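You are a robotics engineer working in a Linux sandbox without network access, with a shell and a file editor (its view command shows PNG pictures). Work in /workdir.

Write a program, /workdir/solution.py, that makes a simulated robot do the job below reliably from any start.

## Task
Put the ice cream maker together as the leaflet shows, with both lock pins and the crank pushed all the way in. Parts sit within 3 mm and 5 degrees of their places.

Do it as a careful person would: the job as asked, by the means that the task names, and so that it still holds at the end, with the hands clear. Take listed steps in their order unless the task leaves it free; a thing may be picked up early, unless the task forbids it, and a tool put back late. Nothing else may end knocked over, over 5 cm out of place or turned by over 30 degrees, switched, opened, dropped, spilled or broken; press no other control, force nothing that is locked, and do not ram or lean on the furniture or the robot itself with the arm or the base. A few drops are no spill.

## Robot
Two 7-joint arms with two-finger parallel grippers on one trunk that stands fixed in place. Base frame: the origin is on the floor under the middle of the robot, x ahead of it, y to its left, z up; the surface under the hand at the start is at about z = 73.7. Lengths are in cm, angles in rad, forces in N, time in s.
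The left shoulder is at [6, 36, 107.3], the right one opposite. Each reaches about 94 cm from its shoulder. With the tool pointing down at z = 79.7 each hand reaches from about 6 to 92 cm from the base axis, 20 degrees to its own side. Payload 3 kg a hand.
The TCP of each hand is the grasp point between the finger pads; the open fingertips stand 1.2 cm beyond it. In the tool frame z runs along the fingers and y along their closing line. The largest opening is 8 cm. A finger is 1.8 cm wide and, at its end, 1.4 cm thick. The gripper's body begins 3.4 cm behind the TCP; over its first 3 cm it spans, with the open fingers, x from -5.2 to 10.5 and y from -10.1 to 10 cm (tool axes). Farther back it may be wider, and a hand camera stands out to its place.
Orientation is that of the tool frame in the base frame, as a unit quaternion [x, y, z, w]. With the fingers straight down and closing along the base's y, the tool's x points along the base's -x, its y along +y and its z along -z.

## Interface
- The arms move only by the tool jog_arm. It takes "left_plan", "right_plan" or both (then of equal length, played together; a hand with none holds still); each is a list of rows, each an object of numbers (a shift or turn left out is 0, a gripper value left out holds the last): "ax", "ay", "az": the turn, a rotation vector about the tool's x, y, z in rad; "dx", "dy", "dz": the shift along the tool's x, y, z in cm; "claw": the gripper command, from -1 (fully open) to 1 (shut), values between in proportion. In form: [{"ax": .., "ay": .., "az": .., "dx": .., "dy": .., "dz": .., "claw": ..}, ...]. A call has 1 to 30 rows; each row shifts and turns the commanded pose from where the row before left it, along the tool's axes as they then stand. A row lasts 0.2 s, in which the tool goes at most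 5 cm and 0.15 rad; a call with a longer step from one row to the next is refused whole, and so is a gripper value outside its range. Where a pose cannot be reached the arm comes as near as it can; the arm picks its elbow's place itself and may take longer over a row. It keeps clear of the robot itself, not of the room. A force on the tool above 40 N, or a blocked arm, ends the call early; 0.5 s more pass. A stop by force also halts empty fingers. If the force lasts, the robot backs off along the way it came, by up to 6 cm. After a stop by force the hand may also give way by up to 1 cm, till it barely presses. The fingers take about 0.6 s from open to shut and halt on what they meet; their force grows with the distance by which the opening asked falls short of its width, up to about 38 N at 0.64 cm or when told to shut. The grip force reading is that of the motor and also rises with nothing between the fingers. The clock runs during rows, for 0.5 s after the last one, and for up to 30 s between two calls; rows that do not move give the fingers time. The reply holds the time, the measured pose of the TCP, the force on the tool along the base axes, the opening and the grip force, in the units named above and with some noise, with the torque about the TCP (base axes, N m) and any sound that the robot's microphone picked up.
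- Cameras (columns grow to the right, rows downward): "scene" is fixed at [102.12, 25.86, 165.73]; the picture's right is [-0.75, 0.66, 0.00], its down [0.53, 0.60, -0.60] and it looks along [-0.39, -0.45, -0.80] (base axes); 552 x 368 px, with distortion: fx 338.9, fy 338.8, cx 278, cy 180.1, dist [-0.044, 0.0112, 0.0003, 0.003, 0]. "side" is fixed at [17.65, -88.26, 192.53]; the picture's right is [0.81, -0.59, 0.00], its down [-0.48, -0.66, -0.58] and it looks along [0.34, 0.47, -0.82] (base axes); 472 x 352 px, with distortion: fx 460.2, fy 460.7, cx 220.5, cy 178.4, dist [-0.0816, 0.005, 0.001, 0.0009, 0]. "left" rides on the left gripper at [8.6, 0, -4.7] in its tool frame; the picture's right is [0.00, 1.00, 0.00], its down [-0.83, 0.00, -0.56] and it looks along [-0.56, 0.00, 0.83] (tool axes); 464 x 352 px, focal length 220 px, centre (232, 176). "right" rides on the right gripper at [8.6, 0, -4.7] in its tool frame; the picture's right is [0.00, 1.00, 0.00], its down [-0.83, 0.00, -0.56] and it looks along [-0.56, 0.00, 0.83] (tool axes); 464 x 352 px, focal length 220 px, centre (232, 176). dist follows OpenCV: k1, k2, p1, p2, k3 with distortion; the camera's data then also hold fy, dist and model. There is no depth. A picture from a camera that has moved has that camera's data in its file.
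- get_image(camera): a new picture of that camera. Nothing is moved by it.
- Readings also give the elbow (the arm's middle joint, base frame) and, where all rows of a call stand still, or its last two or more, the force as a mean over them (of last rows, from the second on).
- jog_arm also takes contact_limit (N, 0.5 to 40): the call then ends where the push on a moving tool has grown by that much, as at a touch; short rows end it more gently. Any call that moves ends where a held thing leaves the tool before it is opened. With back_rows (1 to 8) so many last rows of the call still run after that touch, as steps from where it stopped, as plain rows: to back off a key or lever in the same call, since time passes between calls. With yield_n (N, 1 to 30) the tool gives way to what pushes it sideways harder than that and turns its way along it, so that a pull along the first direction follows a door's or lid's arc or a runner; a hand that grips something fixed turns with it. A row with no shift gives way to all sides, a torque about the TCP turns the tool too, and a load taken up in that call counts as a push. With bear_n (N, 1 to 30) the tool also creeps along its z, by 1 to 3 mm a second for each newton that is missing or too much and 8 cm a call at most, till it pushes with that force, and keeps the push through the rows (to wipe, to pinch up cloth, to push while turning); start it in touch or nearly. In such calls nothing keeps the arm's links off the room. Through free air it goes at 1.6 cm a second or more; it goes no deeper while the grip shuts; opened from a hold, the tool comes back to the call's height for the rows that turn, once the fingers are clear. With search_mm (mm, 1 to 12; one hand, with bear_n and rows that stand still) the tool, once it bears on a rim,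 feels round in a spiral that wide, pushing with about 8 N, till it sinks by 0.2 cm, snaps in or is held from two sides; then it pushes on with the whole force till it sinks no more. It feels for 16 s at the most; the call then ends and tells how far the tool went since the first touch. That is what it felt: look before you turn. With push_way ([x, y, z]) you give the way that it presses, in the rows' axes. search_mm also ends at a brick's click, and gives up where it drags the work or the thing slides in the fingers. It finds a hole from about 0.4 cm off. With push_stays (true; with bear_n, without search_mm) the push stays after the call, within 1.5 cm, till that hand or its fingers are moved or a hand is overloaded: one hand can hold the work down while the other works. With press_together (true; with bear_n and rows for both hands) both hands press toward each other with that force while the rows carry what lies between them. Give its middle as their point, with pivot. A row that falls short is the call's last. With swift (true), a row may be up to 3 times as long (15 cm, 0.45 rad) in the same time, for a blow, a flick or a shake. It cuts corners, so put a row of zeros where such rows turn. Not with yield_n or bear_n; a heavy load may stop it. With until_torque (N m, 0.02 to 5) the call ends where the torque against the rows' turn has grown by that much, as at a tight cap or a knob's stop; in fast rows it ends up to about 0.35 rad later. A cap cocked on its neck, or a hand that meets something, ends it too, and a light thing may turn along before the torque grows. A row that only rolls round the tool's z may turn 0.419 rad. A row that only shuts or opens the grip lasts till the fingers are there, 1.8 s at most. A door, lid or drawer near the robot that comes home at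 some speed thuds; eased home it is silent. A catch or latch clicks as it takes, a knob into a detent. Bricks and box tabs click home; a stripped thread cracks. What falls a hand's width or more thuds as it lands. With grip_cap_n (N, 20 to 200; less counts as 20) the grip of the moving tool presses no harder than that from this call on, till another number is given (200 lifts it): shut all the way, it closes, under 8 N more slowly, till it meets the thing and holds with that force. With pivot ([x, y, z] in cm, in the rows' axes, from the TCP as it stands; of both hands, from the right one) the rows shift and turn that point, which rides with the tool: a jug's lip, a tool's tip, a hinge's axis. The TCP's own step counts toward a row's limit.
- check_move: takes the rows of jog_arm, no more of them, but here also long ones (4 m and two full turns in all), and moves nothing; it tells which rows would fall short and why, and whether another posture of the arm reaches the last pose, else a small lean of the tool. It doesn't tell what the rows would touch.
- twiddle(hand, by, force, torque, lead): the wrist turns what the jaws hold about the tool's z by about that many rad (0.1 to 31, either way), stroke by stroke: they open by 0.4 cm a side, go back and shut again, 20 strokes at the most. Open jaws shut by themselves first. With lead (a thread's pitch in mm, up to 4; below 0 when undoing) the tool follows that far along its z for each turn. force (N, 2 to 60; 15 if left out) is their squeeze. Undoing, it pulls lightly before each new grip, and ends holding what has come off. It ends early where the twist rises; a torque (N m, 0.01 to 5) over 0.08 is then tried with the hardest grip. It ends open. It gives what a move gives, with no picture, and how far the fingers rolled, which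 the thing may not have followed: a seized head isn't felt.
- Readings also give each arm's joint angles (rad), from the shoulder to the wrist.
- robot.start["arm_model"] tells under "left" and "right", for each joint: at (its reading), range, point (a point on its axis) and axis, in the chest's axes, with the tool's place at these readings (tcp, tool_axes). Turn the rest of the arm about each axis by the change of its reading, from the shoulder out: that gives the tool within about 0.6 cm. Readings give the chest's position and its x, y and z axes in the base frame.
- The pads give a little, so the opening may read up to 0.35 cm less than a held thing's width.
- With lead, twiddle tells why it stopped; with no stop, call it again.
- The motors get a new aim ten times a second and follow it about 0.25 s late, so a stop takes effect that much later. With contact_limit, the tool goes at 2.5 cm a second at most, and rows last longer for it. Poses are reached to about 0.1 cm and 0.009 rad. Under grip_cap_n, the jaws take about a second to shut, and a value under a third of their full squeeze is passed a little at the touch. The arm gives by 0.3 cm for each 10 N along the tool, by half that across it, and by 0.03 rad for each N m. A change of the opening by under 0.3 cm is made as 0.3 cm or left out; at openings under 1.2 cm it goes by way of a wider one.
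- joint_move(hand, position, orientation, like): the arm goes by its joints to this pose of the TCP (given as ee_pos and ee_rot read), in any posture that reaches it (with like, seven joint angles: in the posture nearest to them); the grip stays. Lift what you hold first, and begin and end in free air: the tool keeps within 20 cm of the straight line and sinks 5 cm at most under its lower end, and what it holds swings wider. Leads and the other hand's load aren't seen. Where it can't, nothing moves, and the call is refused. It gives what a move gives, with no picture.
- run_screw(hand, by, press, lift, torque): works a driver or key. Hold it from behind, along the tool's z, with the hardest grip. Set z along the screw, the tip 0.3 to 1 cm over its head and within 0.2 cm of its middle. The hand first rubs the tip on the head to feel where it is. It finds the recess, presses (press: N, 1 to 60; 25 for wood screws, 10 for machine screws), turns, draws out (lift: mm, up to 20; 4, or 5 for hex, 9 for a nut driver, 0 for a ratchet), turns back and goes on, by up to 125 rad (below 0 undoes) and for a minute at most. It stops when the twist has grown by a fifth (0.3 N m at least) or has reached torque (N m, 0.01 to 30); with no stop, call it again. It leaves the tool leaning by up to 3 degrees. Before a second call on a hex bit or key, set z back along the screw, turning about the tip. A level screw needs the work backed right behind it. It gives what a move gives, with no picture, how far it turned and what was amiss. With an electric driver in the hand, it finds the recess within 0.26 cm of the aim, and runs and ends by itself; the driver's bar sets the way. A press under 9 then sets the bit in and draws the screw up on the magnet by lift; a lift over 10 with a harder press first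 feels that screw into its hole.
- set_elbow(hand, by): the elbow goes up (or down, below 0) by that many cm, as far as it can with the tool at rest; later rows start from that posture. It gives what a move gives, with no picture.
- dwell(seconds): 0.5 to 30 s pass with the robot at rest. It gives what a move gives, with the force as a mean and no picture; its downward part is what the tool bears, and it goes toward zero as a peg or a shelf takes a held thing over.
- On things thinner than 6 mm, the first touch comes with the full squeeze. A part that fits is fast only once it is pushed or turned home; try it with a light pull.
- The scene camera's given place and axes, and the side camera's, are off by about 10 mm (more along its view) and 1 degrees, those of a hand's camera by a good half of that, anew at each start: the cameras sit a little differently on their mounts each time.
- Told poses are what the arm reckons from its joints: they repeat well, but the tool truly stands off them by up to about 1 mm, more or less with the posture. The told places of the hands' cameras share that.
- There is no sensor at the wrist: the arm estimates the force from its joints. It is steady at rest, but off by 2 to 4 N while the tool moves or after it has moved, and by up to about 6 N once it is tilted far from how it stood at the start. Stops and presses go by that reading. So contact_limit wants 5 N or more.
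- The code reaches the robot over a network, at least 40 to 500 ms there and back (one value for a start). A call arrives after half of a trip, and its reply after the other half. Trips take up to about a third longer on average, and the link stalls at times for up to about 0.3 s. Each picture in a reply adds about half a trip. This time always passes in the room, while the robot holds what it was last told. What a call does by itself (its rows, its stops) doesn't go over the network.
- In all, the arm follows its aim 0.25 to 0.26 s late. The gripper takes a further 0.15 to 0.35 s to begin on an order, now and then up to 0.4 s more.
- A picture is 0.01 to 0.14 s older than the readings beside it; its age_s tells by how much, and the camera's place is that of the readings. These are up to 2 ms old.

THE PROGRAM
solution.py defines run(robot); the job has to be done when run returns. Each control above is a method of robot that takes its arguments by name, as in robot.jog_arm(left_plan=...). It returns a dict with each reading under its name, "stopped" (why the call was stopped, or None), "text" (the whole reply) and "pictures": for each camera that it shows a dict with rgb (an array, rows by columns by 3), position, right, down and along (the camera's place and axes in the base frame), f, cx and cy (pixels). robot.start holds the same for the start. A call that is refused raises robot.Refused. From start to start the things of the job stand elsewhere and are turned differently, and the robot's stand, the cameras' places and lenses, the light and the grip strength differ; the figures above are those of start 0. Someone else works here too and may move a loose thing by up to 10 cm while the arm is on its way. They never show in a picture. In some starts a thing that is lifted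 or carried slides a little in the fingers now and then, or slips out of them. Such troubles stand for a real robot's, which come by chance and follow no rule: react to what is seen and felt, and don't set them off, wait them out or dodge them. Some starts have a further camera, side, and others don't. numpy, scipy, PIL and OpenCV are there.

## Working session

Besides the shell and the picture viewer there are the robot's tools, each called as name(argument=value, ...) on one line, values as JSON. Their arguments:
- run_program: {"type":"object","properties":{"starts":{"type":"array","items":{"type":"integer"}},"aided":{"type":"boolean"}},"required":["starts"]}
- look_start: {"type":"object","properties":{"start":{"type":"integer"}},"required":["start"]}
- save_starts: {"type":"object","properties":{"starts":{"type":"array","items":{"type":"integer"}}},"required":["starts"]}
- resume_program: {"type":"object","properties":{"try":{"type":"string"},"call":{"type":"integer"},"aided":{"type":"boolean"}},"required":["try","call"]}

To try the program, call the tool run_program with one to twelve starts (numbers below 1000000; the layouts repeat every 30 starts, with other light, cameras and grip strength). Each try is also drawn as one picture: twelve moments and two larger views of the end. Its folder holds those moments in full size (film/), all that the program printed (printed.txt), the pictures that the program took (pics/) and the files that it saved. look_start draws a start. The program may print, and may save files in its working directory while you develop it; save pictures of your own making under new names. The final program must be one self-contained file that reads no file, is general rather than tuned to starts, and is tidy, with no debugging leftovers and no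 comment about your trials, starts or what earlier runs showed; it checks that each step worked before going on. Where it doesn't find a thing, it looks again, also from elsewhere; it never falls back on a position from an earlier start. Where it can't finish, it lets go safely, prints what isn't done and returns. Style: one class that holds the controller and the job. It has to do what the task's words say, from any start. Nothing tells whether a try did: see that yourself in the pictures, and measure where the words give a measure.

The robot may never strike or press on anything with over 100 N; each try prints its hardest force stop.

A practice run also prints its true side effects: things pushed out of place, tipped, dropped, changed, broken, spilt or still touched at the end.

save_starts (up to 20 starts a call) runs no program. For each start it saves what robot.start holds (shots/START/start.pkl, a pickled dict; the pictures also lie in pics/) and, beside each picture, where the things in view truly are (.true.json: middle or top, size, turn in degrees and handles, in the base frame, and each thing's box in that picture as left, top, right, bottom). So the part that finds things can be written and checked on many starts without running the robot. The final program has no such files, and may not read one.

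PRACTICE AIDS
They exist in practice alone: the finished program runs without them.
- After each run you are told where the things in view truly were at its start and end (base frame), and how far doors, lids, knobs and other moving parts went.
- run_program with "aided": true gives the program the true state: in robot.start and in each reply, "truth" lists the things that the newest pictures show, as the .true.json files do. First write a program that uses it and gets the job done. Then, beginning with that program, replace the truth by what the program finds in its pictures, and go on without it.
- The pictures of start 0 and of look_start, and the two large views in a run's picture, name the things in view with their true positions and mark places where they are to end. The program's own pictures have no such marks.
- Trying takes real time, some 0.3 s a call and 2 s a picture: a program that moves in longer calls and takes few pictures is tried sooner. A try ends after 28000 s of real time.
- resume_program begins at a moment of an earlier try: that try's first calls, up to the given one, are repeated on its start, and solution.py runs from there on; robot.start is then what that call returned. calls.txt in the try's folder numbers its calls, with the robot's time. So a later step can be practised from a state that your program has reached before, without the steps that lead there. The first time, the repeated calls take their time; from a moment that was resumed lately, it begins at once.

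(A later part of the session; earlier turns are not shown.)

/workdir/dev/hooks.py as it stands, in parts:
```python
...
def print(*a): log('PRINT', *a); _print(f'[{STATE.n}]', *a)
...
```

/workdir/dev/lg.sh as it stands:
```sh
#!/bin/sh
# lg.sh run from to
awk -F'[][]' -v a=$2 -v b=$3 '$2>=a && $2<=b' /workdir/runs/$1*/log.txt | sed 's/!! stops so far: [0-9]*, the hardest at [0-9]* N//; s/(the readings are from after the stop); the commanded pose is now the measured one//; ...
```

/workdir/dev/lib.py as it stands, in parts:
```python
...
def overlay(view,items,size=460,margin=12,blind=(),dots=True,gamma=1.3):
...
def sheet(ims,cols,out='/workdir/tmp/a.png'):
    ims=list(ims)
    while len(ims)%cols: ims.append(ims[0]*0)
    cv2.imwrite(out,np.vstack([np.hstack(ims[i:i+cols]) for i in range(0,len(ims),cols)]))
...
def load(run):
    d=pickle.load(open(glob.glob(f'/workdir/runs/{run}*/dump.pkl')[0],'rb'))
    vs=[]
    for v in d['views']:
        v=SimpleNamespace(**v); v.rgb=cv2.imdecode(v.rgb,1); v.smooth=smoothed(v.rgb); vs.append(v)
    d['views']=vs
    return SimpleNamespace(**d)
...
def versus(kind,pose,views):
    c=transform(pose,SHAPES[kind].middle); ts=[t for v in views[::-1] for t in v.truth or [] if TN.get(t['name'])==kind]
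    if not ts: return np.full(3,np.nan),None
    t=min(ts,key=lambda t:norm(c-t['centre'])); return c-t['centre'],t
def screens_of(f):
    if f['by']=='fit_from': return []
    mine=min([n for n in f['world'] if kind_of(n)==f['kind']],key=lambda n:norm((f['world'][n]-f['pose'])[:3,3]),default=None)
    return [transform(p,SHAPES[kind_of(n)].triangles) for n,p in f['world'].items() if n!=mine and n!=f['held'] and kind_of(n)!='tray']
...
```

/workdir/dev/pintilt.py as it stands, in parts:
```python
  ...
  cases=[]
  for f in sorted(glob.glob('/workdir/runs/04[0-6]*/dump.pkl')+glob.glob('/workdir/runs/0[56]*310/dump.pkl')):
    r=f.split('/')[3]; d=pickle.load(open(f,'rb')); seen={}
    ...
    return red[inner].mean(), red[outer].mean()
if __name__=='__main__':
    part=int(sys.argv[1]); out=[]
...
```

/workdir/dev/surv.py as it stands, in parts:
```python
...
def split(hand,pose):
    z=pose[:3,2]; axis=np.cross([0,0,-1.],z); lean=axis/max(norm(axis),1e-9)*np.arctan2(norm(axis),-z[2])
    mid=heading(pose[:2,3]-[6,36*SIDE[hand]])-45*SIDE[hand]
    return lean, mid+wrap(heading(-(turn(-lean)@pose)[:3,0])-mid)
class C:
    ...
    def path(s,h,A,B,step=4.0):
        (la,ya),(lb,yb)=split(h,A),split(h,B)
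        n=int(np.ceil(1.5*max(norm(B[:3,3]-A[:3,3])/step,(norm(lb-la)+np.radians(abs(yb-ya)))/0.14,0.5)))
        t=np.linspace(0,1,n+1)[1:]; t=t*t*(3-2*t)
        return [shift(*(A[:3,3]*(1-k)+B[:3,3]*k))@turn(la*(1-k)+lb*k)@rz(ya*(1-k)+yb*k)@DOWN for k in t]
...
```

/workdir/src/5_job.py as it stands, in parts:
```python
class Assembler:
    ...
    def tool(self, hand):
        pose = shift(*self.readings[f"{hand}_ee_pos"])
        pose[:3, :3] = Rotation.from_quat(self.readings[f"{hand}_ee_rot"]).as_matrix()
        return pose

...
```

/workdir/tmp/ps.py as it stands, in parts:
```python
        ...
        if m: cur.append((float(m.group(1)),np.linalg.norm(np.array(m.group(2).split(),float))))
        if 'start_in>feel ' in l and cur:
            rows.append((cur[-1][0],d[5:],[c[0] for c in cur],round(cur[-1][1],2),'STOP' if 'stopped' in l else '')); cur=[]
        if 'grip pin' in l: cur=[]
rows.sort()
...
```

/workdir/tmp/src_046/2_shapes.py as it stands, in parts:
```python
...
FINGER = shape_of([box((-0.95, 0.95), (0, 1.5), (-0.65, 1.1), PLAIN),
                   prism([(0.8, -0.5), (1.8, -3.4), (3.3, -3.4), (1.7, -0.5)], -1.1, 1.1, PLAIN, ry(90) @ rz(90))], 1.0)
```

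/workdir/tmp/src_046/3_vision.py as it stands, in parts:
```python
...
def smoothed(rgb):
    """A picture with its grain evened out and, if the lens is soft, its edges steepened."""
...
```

View /workdir/runs/065_start423/film.png

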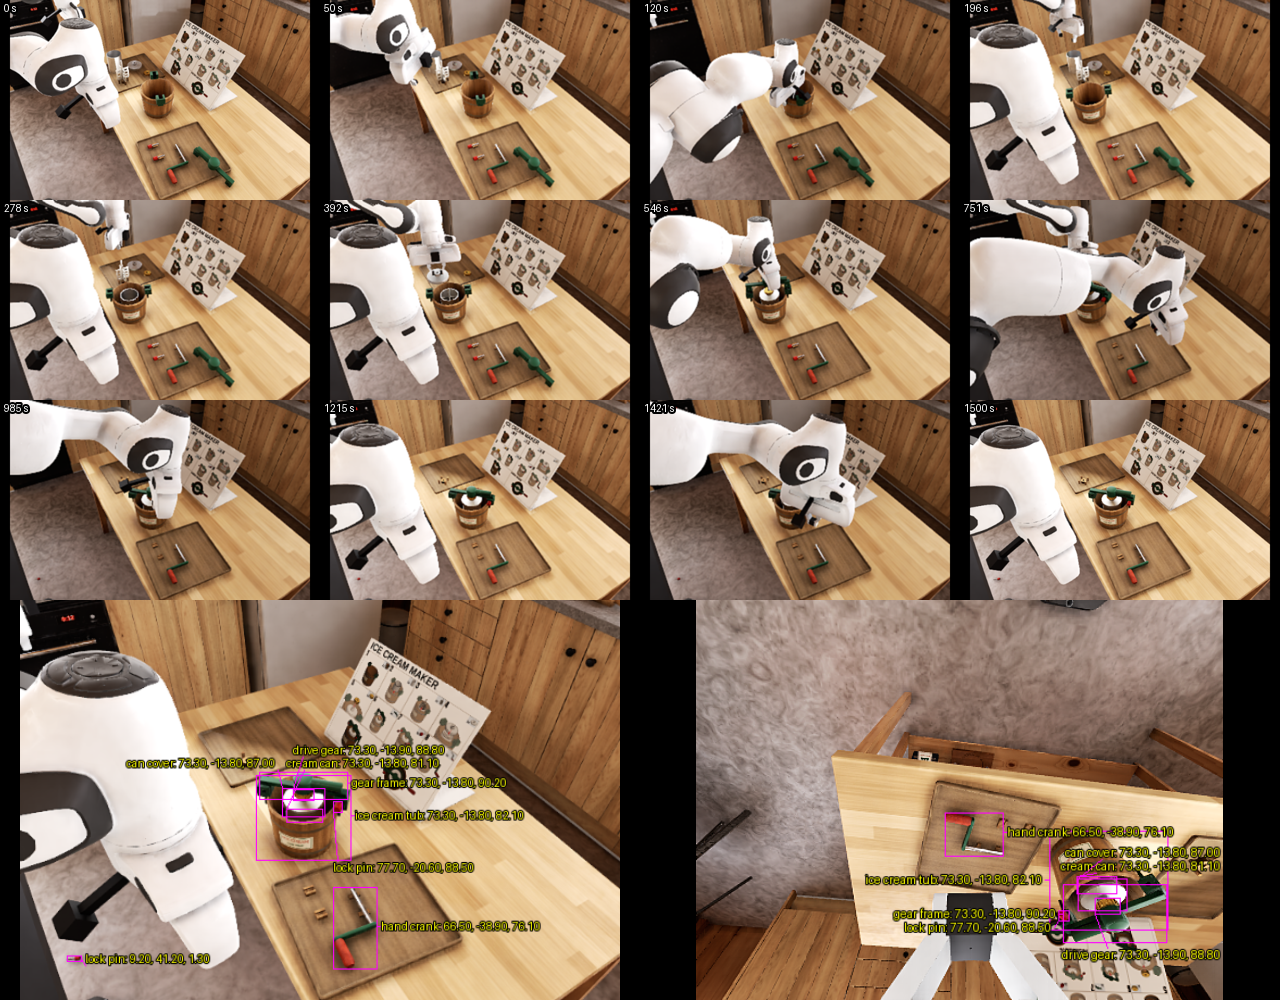

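```bash
cd /workdir; grep -n TRAY_FLOOR src/2_shapes.py | head -2; cat > dev/pinset.py <<'EOF'
from lib import *
cf='/workdir/tmp/pinset.pkl'
if not os.path.exists(cf):
  cases=[]
  for f in sorted(glob.glob('/workdir/runs/03[4-9]*/dump.pkl')+glob.glob('/workdir/runs/04[0-6]*/dump.pkl')+glob.glob('/workdir/runs/065*/dump.pkl')):
    r=f.split('/')[3]; d=pickle.load(open(f,'rb')); seen={}
    L=open(f.replace('dump.pkl','log.txt')).read().split('\n')
    picks=[int(l[1:l.index(']')]) for l in L if ' grip pin' in l and 'None' not in l]
    probes=[int(l[1:l.index(']')]) for l in L if 'start_in>feel ' in l]
    last=None
    for ft in d['fits']:
        if ft['by']!='fit_from' or ft['kind']!='pin' or ft['n'] in seen: continue
        seen[ft['n']]=1; v=d['views'][ft['views'][0]]; p=max([p for p in picks if p<ft['n']],default=None)
        if p is None: continue
        if p!=last: cases.append((r,inv(v['tool'])@ft['pose'],[])); last=p
        v=dict(v,blind=v['blind'][:2*len(FINGER.triangles)],probed=any(p<q<ft['n'] for q in probes))
        cases[-1][2].append(v)
  pickle.dump(cases,open(cf,'wb'))
cases=pickle.load(open(cf,'rb'))
def view_of(v):
    v=SimpleNamespace(**v); v.rgb=cv2.imdecode(v.rgb,1); v.smooth=smoothed(v.rgb); v.blind=v.blind.astype(float); return v
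if __name__=='__main__':
    print(len(cases)); import collections
    print(collections.Counter((round(float(np.degrees(np.arcsin(h[2,1])))/5)*5,int(np.sign(h[0,1]))) for r,h,vs in cases))
    for r,h,vs in cases:
        D=[]
        for v in vs:
            v=SimpleNamespace(**v)
            if v.probed: continue
            e,t=versus('pin',v.tool@h,[v]); D.append((-e@v.tool[:3,:3])[[0,2]])
        D=np.array(D); D[norm(D,axis=1)>3]=np.nan
        if np.nanmax(np.r_[norm(D,axis=1),0])>0.22: print(r,vs[0]['name'],h[:3,3],D.tolist() and ' '.join(str(x) for x in D))
EOF
cd dev; python3 pinset.py
```

```text
6:TRAY_FLOOR = 0.6
70:    profile = [(0, 0), (1, 0), (1, 1.45), (0.96, 1.45), (0.96, TRAY_FLOOR), (0, TRAY_FLOOR)]
158
Counter({(10, -1): 143, (15, -1): 8, (20, -1): 6, (40, 1): 1})
040_start277 286 [-1.37 -0.09  0.91] [0.15 0.82] [0.22 0.87] [0.15 0.76] [0.13 0.79]
042_start310 303 [-1.3  -0.07  0.97] [0.14 0.79] [0.19 0.76] [0.11 0.75] [0.2  0.82]
042_start350 394 [-1.14 -0.01  1.16] [-0.28  0.03] [-0.22  0.11] [-0.21  0.01] [-0.28  0.08]
043_start353 352 [-1.34 -0.05  0.88] [-0.05  0.09] [-0.03  0.29] [-0.05  0.28] [-0.04  0.33]
043_start354 345 [-1.4  -0.02  0.91] [-0.22  0.09] [-0.2   0.17] [-0.2   0.12] [-0.15  0.03]
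043_start357 310 [-1.32  0.09  0.89] [-0.03 -0.09] [0.04 0.1 ] [-0.03  0.28] [0.02 0.17]
044_start359 311 [-1.39  0.03  0.99] [ 0.12 -0.2 ] [ 0.11 -0.18] [ 0.09 -0.09] [ 0.09 -0.19]
044_start360 283 [-1.41 -0.07  1.14] [ 0.15 -0.13] [ 0.19 -0.23] [ 0.14 -0.2 ] [ 0.16 -0.23]
044_start360 335 [-1.36  0.09  1.03] [ 0.14 -0.3 ] [ 0.17 -0.22] [ 0.15 -0.27] [ 0.23 -0.22]
044_start362 319 [-1.38 -0.08  0.87] [-0.14  0.09] [-0.19  0.14] [-0.23  0.05] [-0.17  0.1 ]
044_start363 323 [-1.41  0.    0.85] [-0.03  0.14] [0.06 0.26] [0.02 0.39] [0.08 0.32]
044_start368 293 [-1.41  0.03  0.93] [0.11 0.04] [0.08 0.16] [0.05 0.07] [0.1 0.2]
046_start392 314 [-1.45 -0.05  0.9 ] [-0.14  0.19] [-0.08  0.12] [-0.11  0.17] [-0.14  0.15]
046_start398 380 [-1.43  0.06  0.98] [ 0.18 -0.31] [ 0.09 -0.36] [ 0.1  -0.39] [ 0.15 -0.37]
065_start420 314 [-1.44 -0.02  1.01] [ 0.02 -0.22] [0.13 0.18] [0.16 0.16] [0.17 0.16]
065_start423 347 [-1.35  0.05  0.89] [0.28 0.96] [0.3  0.87] [0.27 0.9 ] [0.2 0.9]
065_start427 296 [-1.33 -0.02  0.88] [0.05 0.09] [0.06 0.13] [-0.05  0.14] [0.07 0.21]
```

```bash
cd /workdir/dev; cat > ../tmp/pv.py <<'EOF'
from pinset import *
ims=[]
want=[('040_start277','286'),('042_start310','303'),('065_start423','347'),('044_start363','323'),('043_start353','352'),('065_start420','314')]
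for r,h,vs in cases:
    if (r,vs[0]['name']) in want:
        for v in vs[:4]:
            v=view_of(v); v.name=r[-3:]+' '+v.name; ims.append(overlay(v,[('pin',v.tool@h)],size=220,margin=22))
sheet(ims,4)
EOF
PYTHONPATH=. python3 ../tmp/pv.py; sh lg.sh 040_start277 286 325 160 | grep 'held\|start_in'
```

```text
[286] held pin n=10 v=1 share 0.28 moved 0.07 err [0.06 0.02 0.35] yaw 1.6 tilt 0.4/12 inhand [-1.18 -0.04 1.25] short 20.2 askew 43
[300] held pin n=10 v=1 share 0.29 moved 0.05 err [-0.13 -0. 0.28] yaw 1.7 tilt 15.0/12 inhand [-1.08 -0.04 1.4 ] short 4.8 askew 1
[302] held pin n=10 v=1 share 0.30 moved 0.28 err [-0.07 0.02 0.15] yaw 1.9 tilt 15.1/11 inhand [-1.24 -0. 1.44] short 4.5 askew 3
[304] held pin n=10 v=1 share 0.48 moved 0.20 err [-0.04 -0.04 -0.09] yaw 1.4 tilt 15.9/9 inhand [-1.2 -0.01 1.64] short 4.0 askew 5
[307] . r push_in>start_in>feel 24 t 605.4 [53.78 12.38 88.22] F [-5. -4. 0.] w 1.45 28.6 j 0.3 {'cl': 11.899999999999999} Fo [ 2. 2. -1.] [59.43, 18.95, 88.16]
[308] held pin n=10 v=1 share 0.48 moved 0.04 err [-0.06 -0.06 -0.13] yaw 0.0 tilt 15.0/6 inhand [-1.21 -0. 1.6 ] short 1.6 askew 0Traceback (most recent call last):
  File "/workdir/dev/../tmp/pv.py", line 1, in <module>
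    from pinset import *
  File "/workdir/dev/pinset.py", line 1, in <module>
    from lib import *
  File "/workdir/dev/lib.py", line 3, in <module>
    for _f in sorted(glob.glob('/workdir/src/[0-9]_*.py')): exec(compile(open(_f).read(),_f,'exec'))
                                                            ~~~~^^^^^^^^^^^^^^^^^^^^^^^^^^^^^^^^^^^^
  File "/workdir/src/1_geometry.py", line 13, in <module>
    import cv2
ModuleNotFoundError: No module named 'cv2'
```

View /workdir/tmp/a.png

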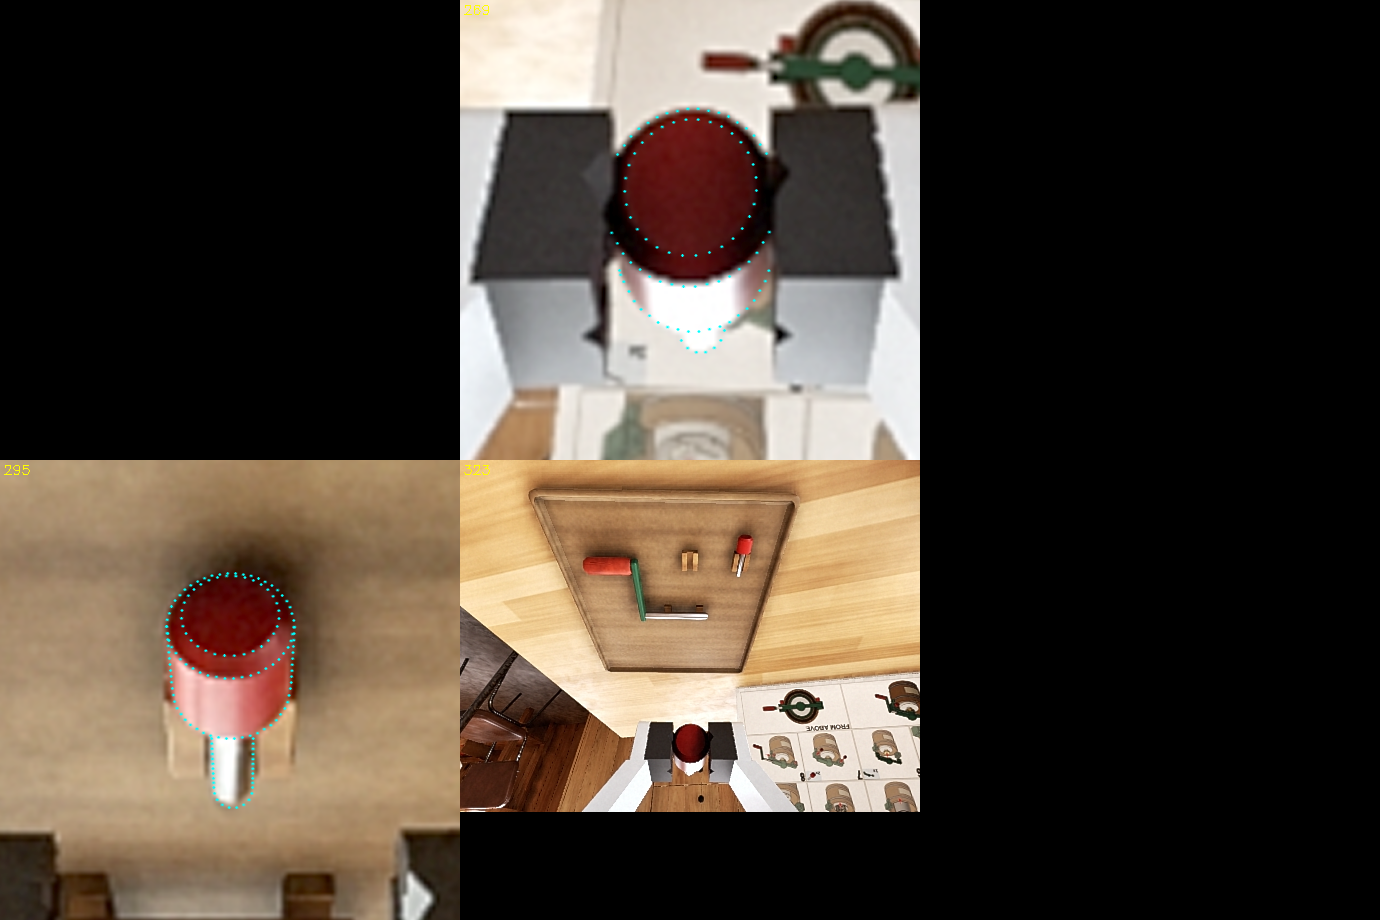

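```bash
cd /workdir && wc -l src/*.py && cat src/5_job.py
```

```text
   85 src/1_geometry.py
  128 src/2_shapes.py
  285 src/3_vision.py
  144 src/4_parts.py
  981 src/5_job.py
 1623 total


class Assembler:
    """Drives the two arms and does the leaflet's steps. A RuntimeError tells of a mishap to recover from."""

    def __init__(self, robot):
        self.robot = robot
        self.readings = robot.start
        self.shoulders = {hand: np.add(robot.start["chest position"], robot.start["arm_model"][hand]["point"][0])
                          for hand in SIDE}
        self.corrections = dict.fromkeys(SIDE, SAME)  # each hand camera's true pose against its told one
        self.table = 74.0                             # the height of the top, roughly until it is measured
        self.poses = {}                               # where each thing was last seen or put
        self.clutter = np.zeros((0, 3))               # points of things without a model, such as the leaflet
        self.ground = np.zeros((0, 2))                # spots that are sure to lie on the table
        self.racks = np.zeros((0, 3))                 # where the trays have rests for parts
        self.held = None                              # the part in a hand, with its pose in the tool frame
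        self.backing = None                           # the pose of the hand that backs the tub
        self.missed_at = np.zeros(3)                  # where a thing was last not seen on the way to it
        self.drawn = []                               # trays that were drawn nearer, which may be done once
        self.cramped = None                           # the part that no hand could get at
        self.done = []

    # ------------------------------------------------------------ moving

    def tool(self, hand):
        pose = shift(*self.readings[f"{hand}_ee_pos"])
        pose[:3, :3] = Rotation.from_quat(self.readings[f"{hand}_ee_rot"]).as_matrix()
        return pose

    def opening(self, hand):
        return self.readings[f"{hand}_grip_width"]

    def force(self, hand):
        return np.array(self.readings[f"{hand}_wrist_force"])

    def posture(self, hand, tools):
        """The tool's lean as a rotation vector, its yaw, its roll from the middle of its range, and the wrist."""
        axis, place = tools[..., :3, 2], tools[..., :3, 3]
        lean = unit(np.cross(axis, UP)) * np.arctan2(norm(axis[..., :2], axis=-1), -axis[..., 2])[..., None]
        middle = heading(np.moveaxis(place - self.shoulders[hand], -1, 0)) - 45 * SIDE[hand]
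        roll = wrap(heading([tools[..., 1, 1] - tools[..., 0, 0], -tools[..., 1, 0] - tools[..., 0, 1]]) - middle)
        flange = place - 20.7 * axis
        wrist = flange + 8.8 * unit(np.cross(np.cross(axis, self.shoulders[hand] - flange), axis))
        return lean, middle + roll, roll, wrist

    def line(self, hand, start, end, shares):
        """Poses on the straight way between two, rolling the way round that the wrist can go."""
        (lean, lean_end), (yaw, yaw_end), *_ = self.posture(hand, np.array([start, end]))
        return [shift(*(start + k * (end - start))[:3, 3]) @ turn(lean + k * (lean_end - lean))
                @ pointing(yaw + k * (yaw_end - yaw)) for k in shares]

    def rows(self, hand, path):
        steps = [inv(a) @ b for a, b in zip([self.tool(hand), *path], path)]
        return [dict(zip(("dx", "dy", "dz", "ax", "ay", "az"), map(float, [*s[:3, 3], *rotvec(s)]))) for s in steps]

    def play(self, hand, rows, **options):
        """Runs rows; tells whether a touch that was asked for ended them."""
        for first in range(0, len(rows), 30):
            self.readings = self.robot.jog_arm(**{f"{hand}_plan": rows[first:first + 30]}, **options)
            if self.held and self.opening(self.held.hand) < self.held.width / 2:
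                raise RuntimeError(f"the {self.held.name} slipped out of the fingers")
            if self.readings["stopped"]:
                if "contact_limit" in options:
                    return True
                raise RuntimeError(f"the {hand} arm was stopped: {self.readings['stopped']}")
        return False

    def move(self, hand, *targets, pace=4.5):
        """Goes through the targets in eased straight legs, at most pace cm a row."""
        path, start = [], self.tool(hand)
        for end in targets:
            lean, yaw, *_ = self.posture(hand, np.array([start, end]))
            swing = norm(lean[1] - lean[0]) + np.radians(abs(yaw[1] - yaw[0]))
            count = int(1.5 * max(norm((end - start)[:3, 3]) / pace, swing / 0.14)) + 1
            shares = np.arange(1, count + 1) / count
            path += self.line(hand, start, end, shares ** 2 * (3 - 2 * shares))
            start = end
        self.play(hand, self.rows(hand, path))
        if norm((self.tool(hand) - start)[:3, 3]) > 1.5:
            raise RuntimeError(f"the {hand} arm did not get where it should")

    def settle(self, hand, target):
        """Goes to a pose nearby and takes out the error of place that the joints' play leaves."""
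        self.move(hand, target, pace=1)
        for _ in range(2):
            error = (target - self.tool(hand))[:3, 3]
            if norm(error) > 0.07:
                self.play(hand, self.rows(hand, [shift(*error) @ self.tool(hand)]))

    def feel(self, hand, way, limit, pace=0.3):
        """Goes straight by the vector way till the push has grown by limit; tells whether it has."""
        count = int(norm(way) / pace) + 1
        path = [shift(*way * k / count) @ self.tool(hand) for k in range(1, count + 1)]
        return self.play(hand, self.rows(hand, path), contact_limit=limit)

    def creep(self, hand, target):
        """Goes to the place of a pose nearby, ever more slowly; tells whether it met something."""
        way = (target - self.tool(hand))[:3, 3]
        path = [shift(*way * (1 - k ** 2)) @ self.tool(hand) for k in np.linspace(0.93, 0, 15)]
        return self.play(hand, self.rows(hand, path), contact_limit=7)

    def feel_round(self, hand):
        """Bears down and circles, so that the held part sinks into a hole nearby."""
        self.readings = self.robot.jog_arm(**{f"{hand}_plan": [{"dz": 0.0}] * 10}, bear_n=12, search_mm=5,
                                           push_way=(-UP @ self.tool(hand)[:3, :3]).tolist())

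    def within_reach(self, hand, tool):
        """The pose, drawn in on its level if the arm is too short for it."""
        *level, rise = self.posture(hand, tool)[3] - self.shoulders[hand]
        spare = np.sqrt((ARM_LENGTH - 0.4) ** 2 - rise ** 2) - norm(level)
        return shift(*unit(np.array(level)) * min(0, spare)) @ tool

    def raised(self, hand, tool):
        """The pose, lifted till the hand and its load pass over all the parts."""
        points = [HAND_CORNERS, [1.5 * UP]]
        if self.held and self.held.hand == hand:
            points.append(transform(self.held.pose, SHAPES[kind_of(self.held.name)].cloud))
        lowest = transform(tool, np.concatenate(points))[:, 2].min()
        return self.within_reach(hand, shift(z=max(0, self.table + FREE_HEIGHT - lowest)) @ tool)

    def travel(self, hand, target):
        """Goes up, over and down to a pose; beside the other hand the tool does not turn."""
        way, end = [self.raised(hand, self.tool(hand))], self.raised(hand, target)
        leaving, nearing = (norm((pose - self.tool(OTHER[hand]))[:2, 3]) < 22 for pose in (way[0], end))
        if leaving:
            way.append(shift(y=22 * SIDE[hand]) @ way[0])
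        if nearing:
            way.append(shift(*(way[-1] - end)[:2, 3]) @ end)
        self.move(hand, *way, end, target, pace=3.5 if self.held else 4.8)

    def park(self, hand):
        """Takes a hand out of the other's way; a load stays over the table."""
        rest, loaded = shift(38, 42 * SIDE[hand], self.table + 38) @ DOWN, self.held and self.held.hand == hand
        if loaded:
            reach = (self.middle(TRAY[hand]) - self.shoulders[hand])[:2] + [0, 5 * SIDE[hand]]
            spot = self.shoulders[hand][:2] + unit(reach) * min(norm(reach), 68)
            rest = self.raised(hand, shift(*spot) @ pointing(self.posture(hand, self.tool(hand))[1]))
        if norm((self.tool(hand) - rest)[:3, 3]) > 3:
            self.travel(hand, rest)
            if not loaded:
                self.unwind(hand)

    def unwind(self, hand):
        """Takes out the twist that the upper arm gathers over many moves, before it runs a joint into its stop."""
        if abs(self.readings[f"{hand}_joint angles"][2]) > 0.4:
            with suppress(self.robot.Refused):
                self.readings = self.robot.joint_move(
                    hand=hand, position=self.readings[f"{hand}_ee_pos"], orientation=self.readings[f"{hand}_ee_rot"],
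                    like=self.robot.start[f"{hand}_joint angles"])

    def set_fingers(self, hand, opening):
        self.play(hand, [{"claw": float(np.clip(1 - opening / 4, -1, 1))}])

    # ------------------------------------------------------------ choosing poses

    def cloud(self, name, pose=None):
        return transform(self.poses[name] if pose is None else pose, SHAPES[kind_of(name)].cloud)

    def obstacles(self, *left_out):
        return np.concatenate([self.clutter] + [self.cloud(name) for name in self.poses if name not in left_out])

    def strain(self, hand, tools):
        """What each pose costs the arm in stretch, roll and lean; infinite beyond its reach."""
        lean, _, roll, wrist = self.posture(hand, np.array(tools))
        stretch = norm(wrist - self.shoulders[hand], axis=-1)
        cost = ((stretch - 63).clip(0) / 4) ** 3 + (roll / 115) ** 4 + (norm(lean, axis=-1) / 0.55) ** 2
        return np.where((stretch < ARM_LENGTH) & (abs(roll) < 152), cost, np.inf)

    def crowding(self, hand, tool, opening, others, own=np.zeros((0, 3))):
        """What a pose costs for want of room; infinite where hand or forearm would touch. The fingers may touch own."""
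        everything = np.concatenate([others, own])
        everything = everything[norm(everything - tool[:3, 3], axis=1) < 45]
        wrist = self.posture(hand, tool)[3]
        # The forearm's rise toward the elbow is kept in reserve, for a part that is otherwise out of reach.
        rise = np.sqrt((ARM_LENGTH - norm(self.shoulders[hand] - wrist)) / 55) if self.cramped else 0
        along = unit(unit(self.shoulders[hand] - wrist) + rise * UP)
        forearm = norm(everything - wrist - ((everything - wrist) @ along).clip(0)[:, None] * along, axis=1)
        near = transform(inv(tool), others[norm(others - tool[:3, 3], axis=1) < 10])
        near[:, 1] = abs(near[:, 1]) - opening / 2 - FINGER_FLARE * (-0.3 - near[:, 2]).clip(0)
        room = min(box_distance(HAND_BOXES, transform(inv(tool), everything)) - 0.3,
                   box_distance(FINGER_BOX, near) - 0.05,
                   transform(tool, HAND_CORNERS)[:, 2].min() - self.table - 0.9,
                   forearm.min(initial=99) - 7)
        return 0.6 / (room + 0.25) if room > 0 else np.inf

    def rate(self, hand, tools, *room):
        return np.array([cost + self.crowding(hand, tool, *room) if cost < np.inf else cost
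                         for tool, cost in zip(tools, self.strain(hand, tools))])

    def reachable(self, hand, *targets):
        """Asks the arm whether it can travel to the first target and go on through the others."""
        start, end = self.raised(hand, self.tool(hand)), self.raised(hand, targets[0])
        rows = self.rows(hand, self.line(hand, start, end, np.linspace(0.1, 1, 8)) + list(targets))
        return "fall short" not in self.robot.check_move(**{f"{hand}_plan": rows})["text"]

    def cheapest(self, hand, tools, costs):
        """The number of the cheapest pose, or row of poses, that the arm says it reaches, or None."""
        return next((i for i in np.argsort(costs)[:10]
                     if costs[i] < np.inf and self.reachable(hand, *np.reshape(tools[i], (-1, 4, 4)))), None)

    def brace_costs(self, name, tool):
        """What each way to back the tub costs while the hand that pushes stands at tool."""
        job = STEPS[name]
        others = np.concatenate([self.obstacles("tub", name), transform(tool, HAND_CLOUD)])
        return self.rate(OTHER[job.hand], self.poses["tub"] @ job.braces, 0, others, self.cloud("tub"))

    def seatings(self, name, hand, in_hand, width):
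        """The poses that the part may take in the tub, the tool's pose for each, and its cost."""
        job, tub, others = STEPS[name], self.poses["tub"], self.obstacles(name)
        seats = [job.seat @ turn(job.way * np.radians(angle)) for angle in job.turns]
        tools = tub @ seats @ inv(in_hand)
        costs = np.concatenate([self.rate(hand, [tool], width + 0.8, others, self.cloud(name, tub @ seat))
                                for seat, tool in zip(seats, tools)])
        if name == "frame":
            # The wrong way round, the brackets only hold the frame for a new grip.
            costs[1] += FETCH - 10
        if job.braces:
            costs += [self.brace_costs(name, tool).min() if cost < np.inf and hand == job.hand else np.inf
                      for tool, cost in zip(tools, costs)]
        return seats, tools, costs

    def seat_costs(self, name, hand):
        """What each grip costs at the seat, or as a fetch if it does not serve there; least for the step's hand."""
        costs = [min(FETCH, grip.cost + self.seatings(name, hand, inv(grip.pose), grip.width)[2].min())
                 if grip.cost < FETCH else grip.cost for grip in GRIPS[kind_of(name)]]
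        return np.array(costs) + 3 * (hand != STEPS[name].hand)

    def grip_costs(self, name, hand, pose, more=np.zeros((0, 3))):
        """What each grip costs on a part at a pose; infinite where a fingertip would go under what the part lies on."""
        others, own, costs = np.concatenate([self.obstacles(name), more]), self.cloud(name, pose), []
        for grip in GRIPS[kind_of(name)]:
            tool = pose @ grip.pose
            lowest = tool[2, 3] - abs(tool[2, :3]) @ (0.9, grip.opening / 2 + 1.3, 1.2)
            costs.extend(self.rate(hand, [tool], grip.opening, others, own)
                         if lowest > min(own[:, 2].min(), self.table + TRAY_FLOOR) - 0.25 else [np.inf])
        return np.array(costs)

    def retake_costs(self, name, hand, places, costs):
        """Adds to the cost of each place that of taking the part on from there; only the likely ones are worked out."""
        onward, totals = self.seat_costs(name, hand), costs + 60
        holds = np.array([grip.pose for grip in GRIPS[kind_of(name)]])
        least = [(self.strain(hand, place @ holds) + onward).min() for place in places]
        for i in np.argsort(costs + least)[:25]:
            totals[i] = costs[i] + min(60, (self.grip_costs(name, hand, places[i]) + onward).min())
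        return totals

    def choose_grip(self, name):
        """The hand and the grip that serve best both where the part lies and at its seat, or None."""
< truncated lines 257-691 >
...at - inv(self.poses["tub"]) @ self.tool(self.held.hand) @ self.held.pose)[:3, 3] @ job.way

    def lower_in(self, name, seat):
        """Lowers the held part till it rests on its seat, and lets go."""
        hand = self.held.hand
        self.aim(name, seat)
        if self.short_by(name) < 6 or not self.feel(hand, -UP * (self.short_by(name) - 2.5), 8, 0.5):
            self.settle(hand, self.poses["tub"] @ shift(z=self.short_by(name)) @ seat @ inv(self.held.pose))
            if not self.feel(hand, -UP * (self.short_by(name) + 0.8), 9, 0.2):
                raise RuntimeError(f"the {name} meets no seat")
        if self.short_by(name) > 0.3:
            self.feel_round(hand)
        if self.short_by(name) > 1.0:
            raise RuntimeError(f"the {name} does not go in")
        self.release()

    def brace(self, name, pushing):
        """Sets the other hand's fingertips behind the tub, in line with a push by the tool at the pose pushing."""
        job = STEPS[name]
        hand = OTHER[job.hand]
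        self.park(job.hand)
        best = self.cheapest(hand, self.poses["tub"] @ job.braces, self.brace_costs(name, pushing))
        if best is None:
            raise RuntimeError("the other hand cannot get behind the tub")
        self.set_fingers(hand, 0)
        self.travel(hand, self.poses["tub"] @ shift(*job.way * 1.5 + 3 * UP) @ job.braces[best])
        self.confirm("tub", [self.picture(hand)], (0.3, 0.3, 0.05, 0, 0, 2))
        self.move(hand, self.poses["tub"] @ shift(*job.way) @ job.braces[best], pace=2)
        self.backing = self.poses["tub"] @ job.braces[best]
        self.settle(hand, self.backing)

    def side_steps(self, name):
        """Steps across a part's way in, to try in turn where it catches: none, down, up and to either side."""
        level = np.cross(self.way_in(name), UP)
        return 0.55 * np.array([0 * UP, -UP, UP, level, -level])

    def thrust(self, name):
        return -self.force(STEPS[name].hand) @ self.way_in(name)

    def push_on(self, name, end, most=32):
        """Pushes in stages toward the tool's pose end, on till a stop is felt, and eases off again."""
        hand, other, way = STEPS[name].hand, OTHER[STEPS[name].hand], self.way_in(name)
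        for stages in range(int(norm((end - self.tool(hand))[:3, 3]) / 1.8) + 1, 0, -1):
            # Both arms yield to the fit's drag; unless that is made up for, the tub leans and the part binds.
            if self.thrust(name) > most or self.feel(other, (self.backing - self.tool(other))[:3, 3] * [1, 1, 0], 20):
                break
            rest = (end - self.tool(hand))[:3, 3] * [1, 1, 0]
            spare = float(np.clip(most - self.thrust(name), 8, most))
            stopped = self.feel(hand, rest - way * (rest @ way) * (1 - 1 / stages), spare, 0.15)
            if self.held and self.opening(hand) > self.held.width + 0.3:
                self.held.fetched = True
                raise RuntimeError(f"the {name} twists in the fingers")
            if stopped:
                break
        else:
            self.feel(hand, way * 3, 12, 0.12)
        back = np.clip(GIVE * (self.force(other) @ way + self.thrust(name)) / 2, 0, 1.5)
        self.feel(hand, -way * back, 20)

    def push_home(self, name, end):
        """Pushes a part to its stop. A tip that catches on the way is freed by a step of the hand to one side."""
        hand, other, way = STEPS[name].hand, OTHER[STEPS[name].hand], self.way_in(name)
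        self.push_on(name, end)
        for aside in -self.side_steps(name):
            rest = (end - self.tool(hand) + self.tool(other) - self.backing)[:3, 3] @ way
            if rest < 1:
                return
            self.settle(hand, shift(*aside - (rest + 0.3) * way) @ end)
            self.move(other, self.backing, pace=0.5)
            self.push_on(name, shift(*aside) @ end)

    def unbrace(self, name):
        hand = OTHER[STEPS[name].hand]
        self.move(hand, shift(*self.way_in(name) * 1.5) @ self.tool(hand), pace=0.6)

    def start_in(self, name):
        """Gets the held part's tip into its hole; gives the pose from which the tool did so."""
        job, held, hand, other = STEPS[name], self.held, self.held.hand, OTHER[self.held.hand]
        way, aimed, tub, share = self.way_in(name), self.tool(hand), self.poses["tub"], held.share
        for aside in self.side_steps(name):
            start = shift(*aside) @ aimed
            self.settle(hand, start)
            blocked = self.feel(hand, way * (1.6 + GIVE * job.force), job.force, 0.1)
            view = self.see_held()
            if blocked:
                # The crank's fit can feel like the rim; only the depth in the leaning tub tells them apart.
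                self.place("tub", shift(*way * ((self.tool(other) - self.backing)[:3, 3] @ way)) @ tub)
                self.refit("tub", [view], (0.3, 0.3, 0.1, 0, 0, 3))
            askew = between((self.tool(hand) @ held.pose)[:3, :3] @ job.way, way) > 12 or held.share < 0.5 * share
            # A pin is seen end on, so it may have tipped in the fingers without that showing.
            if askew or (blocked and name != "crank" and self.short_by(name) > job.run / 2):
                held.fetched = True
                break
            passed_by = aside.any() and not blocked and self.thrust(name) < 4
            if self.short_by(name) < job.run - 0.4 and not passed_by:
                return start
            self.move(hand, start, pace=0.5)
            self.move(other, self.backing, pace=0.5)
            self.place("tub", tub)
        raise RuntimeError(f"the {name} missed its hole")

    def draw_back(self, name):
        """Takes the held part back from its hole; if the tub comes along, the part is left in it."""
        job, hand, tub = STEPS[name], self.held.hand, self.poses["tub"]
        pull = shift(*self.way_in(name) * (self.short_by(name) - job.run - 1.5))
        self.move(hand, pull @ self.tool(hand), pace=0.5)
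        self.refit("tub", [self.see_held()], (0.4, 0.4, 0.1, 0, 0, 3), [tub, pull @ tub])
        if self.short_by(name) < job.run:
            self.release(-self.way_in(name))

    def push_in(self, name, seat):
        """Pushes the held part to its stop against the other hand, and lets go."""
        self.brace(name, self.poses["tub"] @ seat @ inv(self.held.pose))
        self.aim(name, seat)
        stroke = shift(*self.way_in(name) * self.short_by(name))
        try:
            self.push_home(name, stroke @ self.start_in(name))
        except RuntimeError:
            self.draw_back(name)
            raise
        self.unbrace(name)
        self.release(-self.way_in(name))

    def press_in(self, name):
        """Pushes a pin or the crank that sticks out, with the shut fingertips, which first lift it if it sags."""
        job = STEPS[name]
        ends = self.poses["tub"] @ job.seat @ job.presses
        starts = shift(*-self.way_in(name) * (self.seat_error(name)[0] + 1)) @ ends
        costs = self.rate(job.hand, ends, 0, self.obstacles(name), self.cloud(name)) + self.strain(job.hand, starts)
        best = self.cheapest(job.hand, list(zip(starts, ends)), costs)
        if best is None:
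            raise RuntimeError(f"the hand cannot get at the {name}")
        self.brace(name, ends[best])
        self.set_fingers(job.hand, 0)
        way, end = self.way_in(name), self.poses["tub"] @ job.seat @ job.presses[best]
        out = (self.poses[name] - self.poses["tub"] @ job.seat)[:3, 3]
        start = shift(*out - way) @ end
        self.travel(job.hand, start)
        self.move(job.hand, shift(*1.5 * way) @ start, shift(*1.8 * way - out * UP) @ start, pace=0.3)
        self.push_home(name, end)
        self.move(job.hand, start, pace=0.6)
        self.unbrace(name)

    def seat_error(self, name):
        """How far a part stands short of its seat and beside it, and by what angle it is off."""
        job = STEPS[name]
        pose = inv(job.seat) @ inv(self.poses["tub"]) @ self.poses[name]
        centre = job.way * (SHAPES[kind_of(name)].middle @ job.way)
        gap = centre - transform(pose, centre)
        angle = np.degrees(norm(rotvec(pose))) if name == "frame" else between(pose[:3, :3] @ job.way, job.way)
        return gap @ job.way, norm(np.cross(gap, job.way)), angle

    def is_seated(self, name):
        short, beside, angle = self.seat_error(name)
        return -0.6 < short < (0.35 if STEPS[name].braces else 0.45) and beside < 0.5 and angle < 5

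    def inspect(self, name, hand):
        """Looks at the tub and the part just put there; tells whether it sits in its seat."""
        job = STEPS[name]
        views = self.look_at(hand, transform(self.poses["tub"], job.seat[:3, 3] * [0.5, 0.5, 0] + 13 * UP), 22)
        if not self.refit("tub", views, (0.5, 0.5, 0.1, 0, 0, 4)):
            raise RuntimeError("the tub is no longer where it was")
        starts = [self.poses[name], *self.seat_guesses(name)]
        return self.refit(name, views, (0.3, 0.3, 0.3, 2, 2, 3), starts) and self.is_seated(name)

    def crank_angle(self):
        return np.degrees(rotvec(inv(self.poses["tub"] @ STEPS["crank"].seat) @ self.poses["crank"])[0])

    def turn_crank(self, first, last):
        """Turns the crank by its handle from one angle to another; the hand leans along with it."""
        job = STEPS["crank"]
        hand, others = job.hand, self.obstacles("crank")
        cranks = np.array([self.poses["tub"] @ job.seat @ rx(angle) for angle in np.linspace(first, last, 14)])
        strokes = [cranks @ shift(z=-7.5) @ rx(-(first + last) / 2) @ hold for hold in HANDLE_HOLDS]
        costs = sum(self.rate(hand, [tools[k] for tools in strokes], 4, others, self.cloud("crank", cranks[k]))
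                    for k in (0, -1))
        best = self.cheapest(hand, strokes, costs)
        if best is None:
            raise RuntimeError("the hand cannot get at the crank's handle")
        tool, *path = strokes[best]
        self.set_fingers(hand, 4)
        self.travel(hand, tool @ shift(z=-4))
        self.settle(hand, tool @ shift(z=-3))
        if self.creep(hand, tool):
            raise RuntimeError("the fingers met something on the way to the handle")
        self.set_fingers(hand, 0)
        try:
            self.play(hand, self.rows(hand, path))
            self.poses["crank"] = cranks[-1]
        finally:
            self.set_fingers(hand, 5)
            self.move(hand, self.tool(hand) @ shift(z=-5), pace=1.5)

    def hang_crank(self):
        """Turns the crank till it hangs as the leaflet shows it; tells whether it does and still sits home."""
        for _ in range(3):
            angle = self.crank_angle()
            if abs(angle) < 2.5:
                break
            # Pads and wrist give a little, so the hand goes past the bottom.
            stops = np.linspace(angle, -2 * np.sign(angle), int(abs(angle) / 40) + 2)
            for first, last in zip(stops, stops[1:]):
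                self.turn_crank(first, last)
            if not self.inspect("crank", STEPS["crank"].hand):
                return False
        return abs(self.crank_angle()) < 3.5

    # ------------------------------------------------------------ the job

    def recover(self):
        """Notes a part that was lost or is badly held, and takes both hands away."""
        held, self.readings = self.held, self.robot.dwell(seconds=1)
        if held and self.opening(held.hand) < 0.15:
            self.poses[held.name], self.held = shift(*self.tool(held.hand)[:2, 3], self.table + TRAY_FLOOR), None
        elif held:
            held.mishaps += 1
            if held.mishaps == 2 or held.share < 0.15 or self.opening(held.hand) < held.width / 2:
                held.width, held.fetched = self.opening(held.hand), True
        for hand in SIDE:
            self.move(hand, self.raised(hand, self.tool(hand)), pace=2)
        for hand in SIDE:
            self.park(hand)

    def choose_seat(self):
        """The pose in the tub that the held part is best brought to, or None if it has to be taken anew."""
        held = self.held
        self.park(OTHER[held.hand])
        seats, tools, costs = self.seatings(held.name, held.hand, held.pose, held.width)
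        best = None if held.fetched else self.cheapest(held.hand, [(tool @ shift(z=-4), tool) for tool in tools], costs)
        return None if best is None else seats[best]

    def attempt(self, name):
        """Takes a part a stage further; tells whether it then sits in its seat."""
        job = STEPS[name]
        if not self.held:
            self.arrange_tub()
            self.locate(name, job.hand)
            if job.braces and name in self.riders():
                self.press_in(name)
                return self.inspect(name, job.hand)
            if self.is_seated(name):
                return True
            self.pick(name)
        seat = self.choose_seat()
        lay_flat = name in ("dasher", "frame") and between(self.poses[name][:3, 2], UP) > 45
        if seat is None and lay_flat and self.hand_over():
            seat = self.choose_seat()
        if seat is None:
            self.set_down()
            return False
        hand = self.held.hand
        (self.push_in if job.braces else self.lower_in)(name, seat)
        return self.inspect(name, hand)

    def install(self, name):
        """Works on a step till the cameras show it done."""
        for retry in range(10):
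            try:
                if retry:
                    self.recover()
                    self.locate("tub", OTHER[self.held.hand] if self.held else STEPS[name].hand)
                if self.attempt(name) and (name != "crank" or self.hang_crank()):
                    self.done.append(name)
                    return
            except (RuntimeError, self.robot.Refused) as mishap:
                print(f"{name}: {mishap}")
        raise RuntimeError(f"the {name} could not be fitted")

    def withdraw(self):
        """Puts down what is still held, at the worst anywhere on its tray, and takes both hands away."""
        for retry in range(3):
            try:
                self.recover()
                if self.held and retry:
                    self.park(self.held.hand)
                    self.feel(self.held.hand, -FREE_HEIGHT * UP, 7, 0.5)
                    self.release()
                elif self.held:
                    self.set_down()
                for hand in SIDE:
                    self.park(hand)
                return
            except (RuntimeError, self.robot.Refused) as mishap:
                print(f"withdrawing: {mishap}")

    def run(self):
        try:
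            self.survey()
            for name in STEPS:
                self.install(name)
        except (RuntimeError, self.robot.Refused) as mishap:
            print(f"Stopped: {mishap}. Not done: {', '.join(name for name in STEPS if name not in self.done)}")
        finally:
            self.withdraw()


def run(robot):
    Assembler(robot).run()
```

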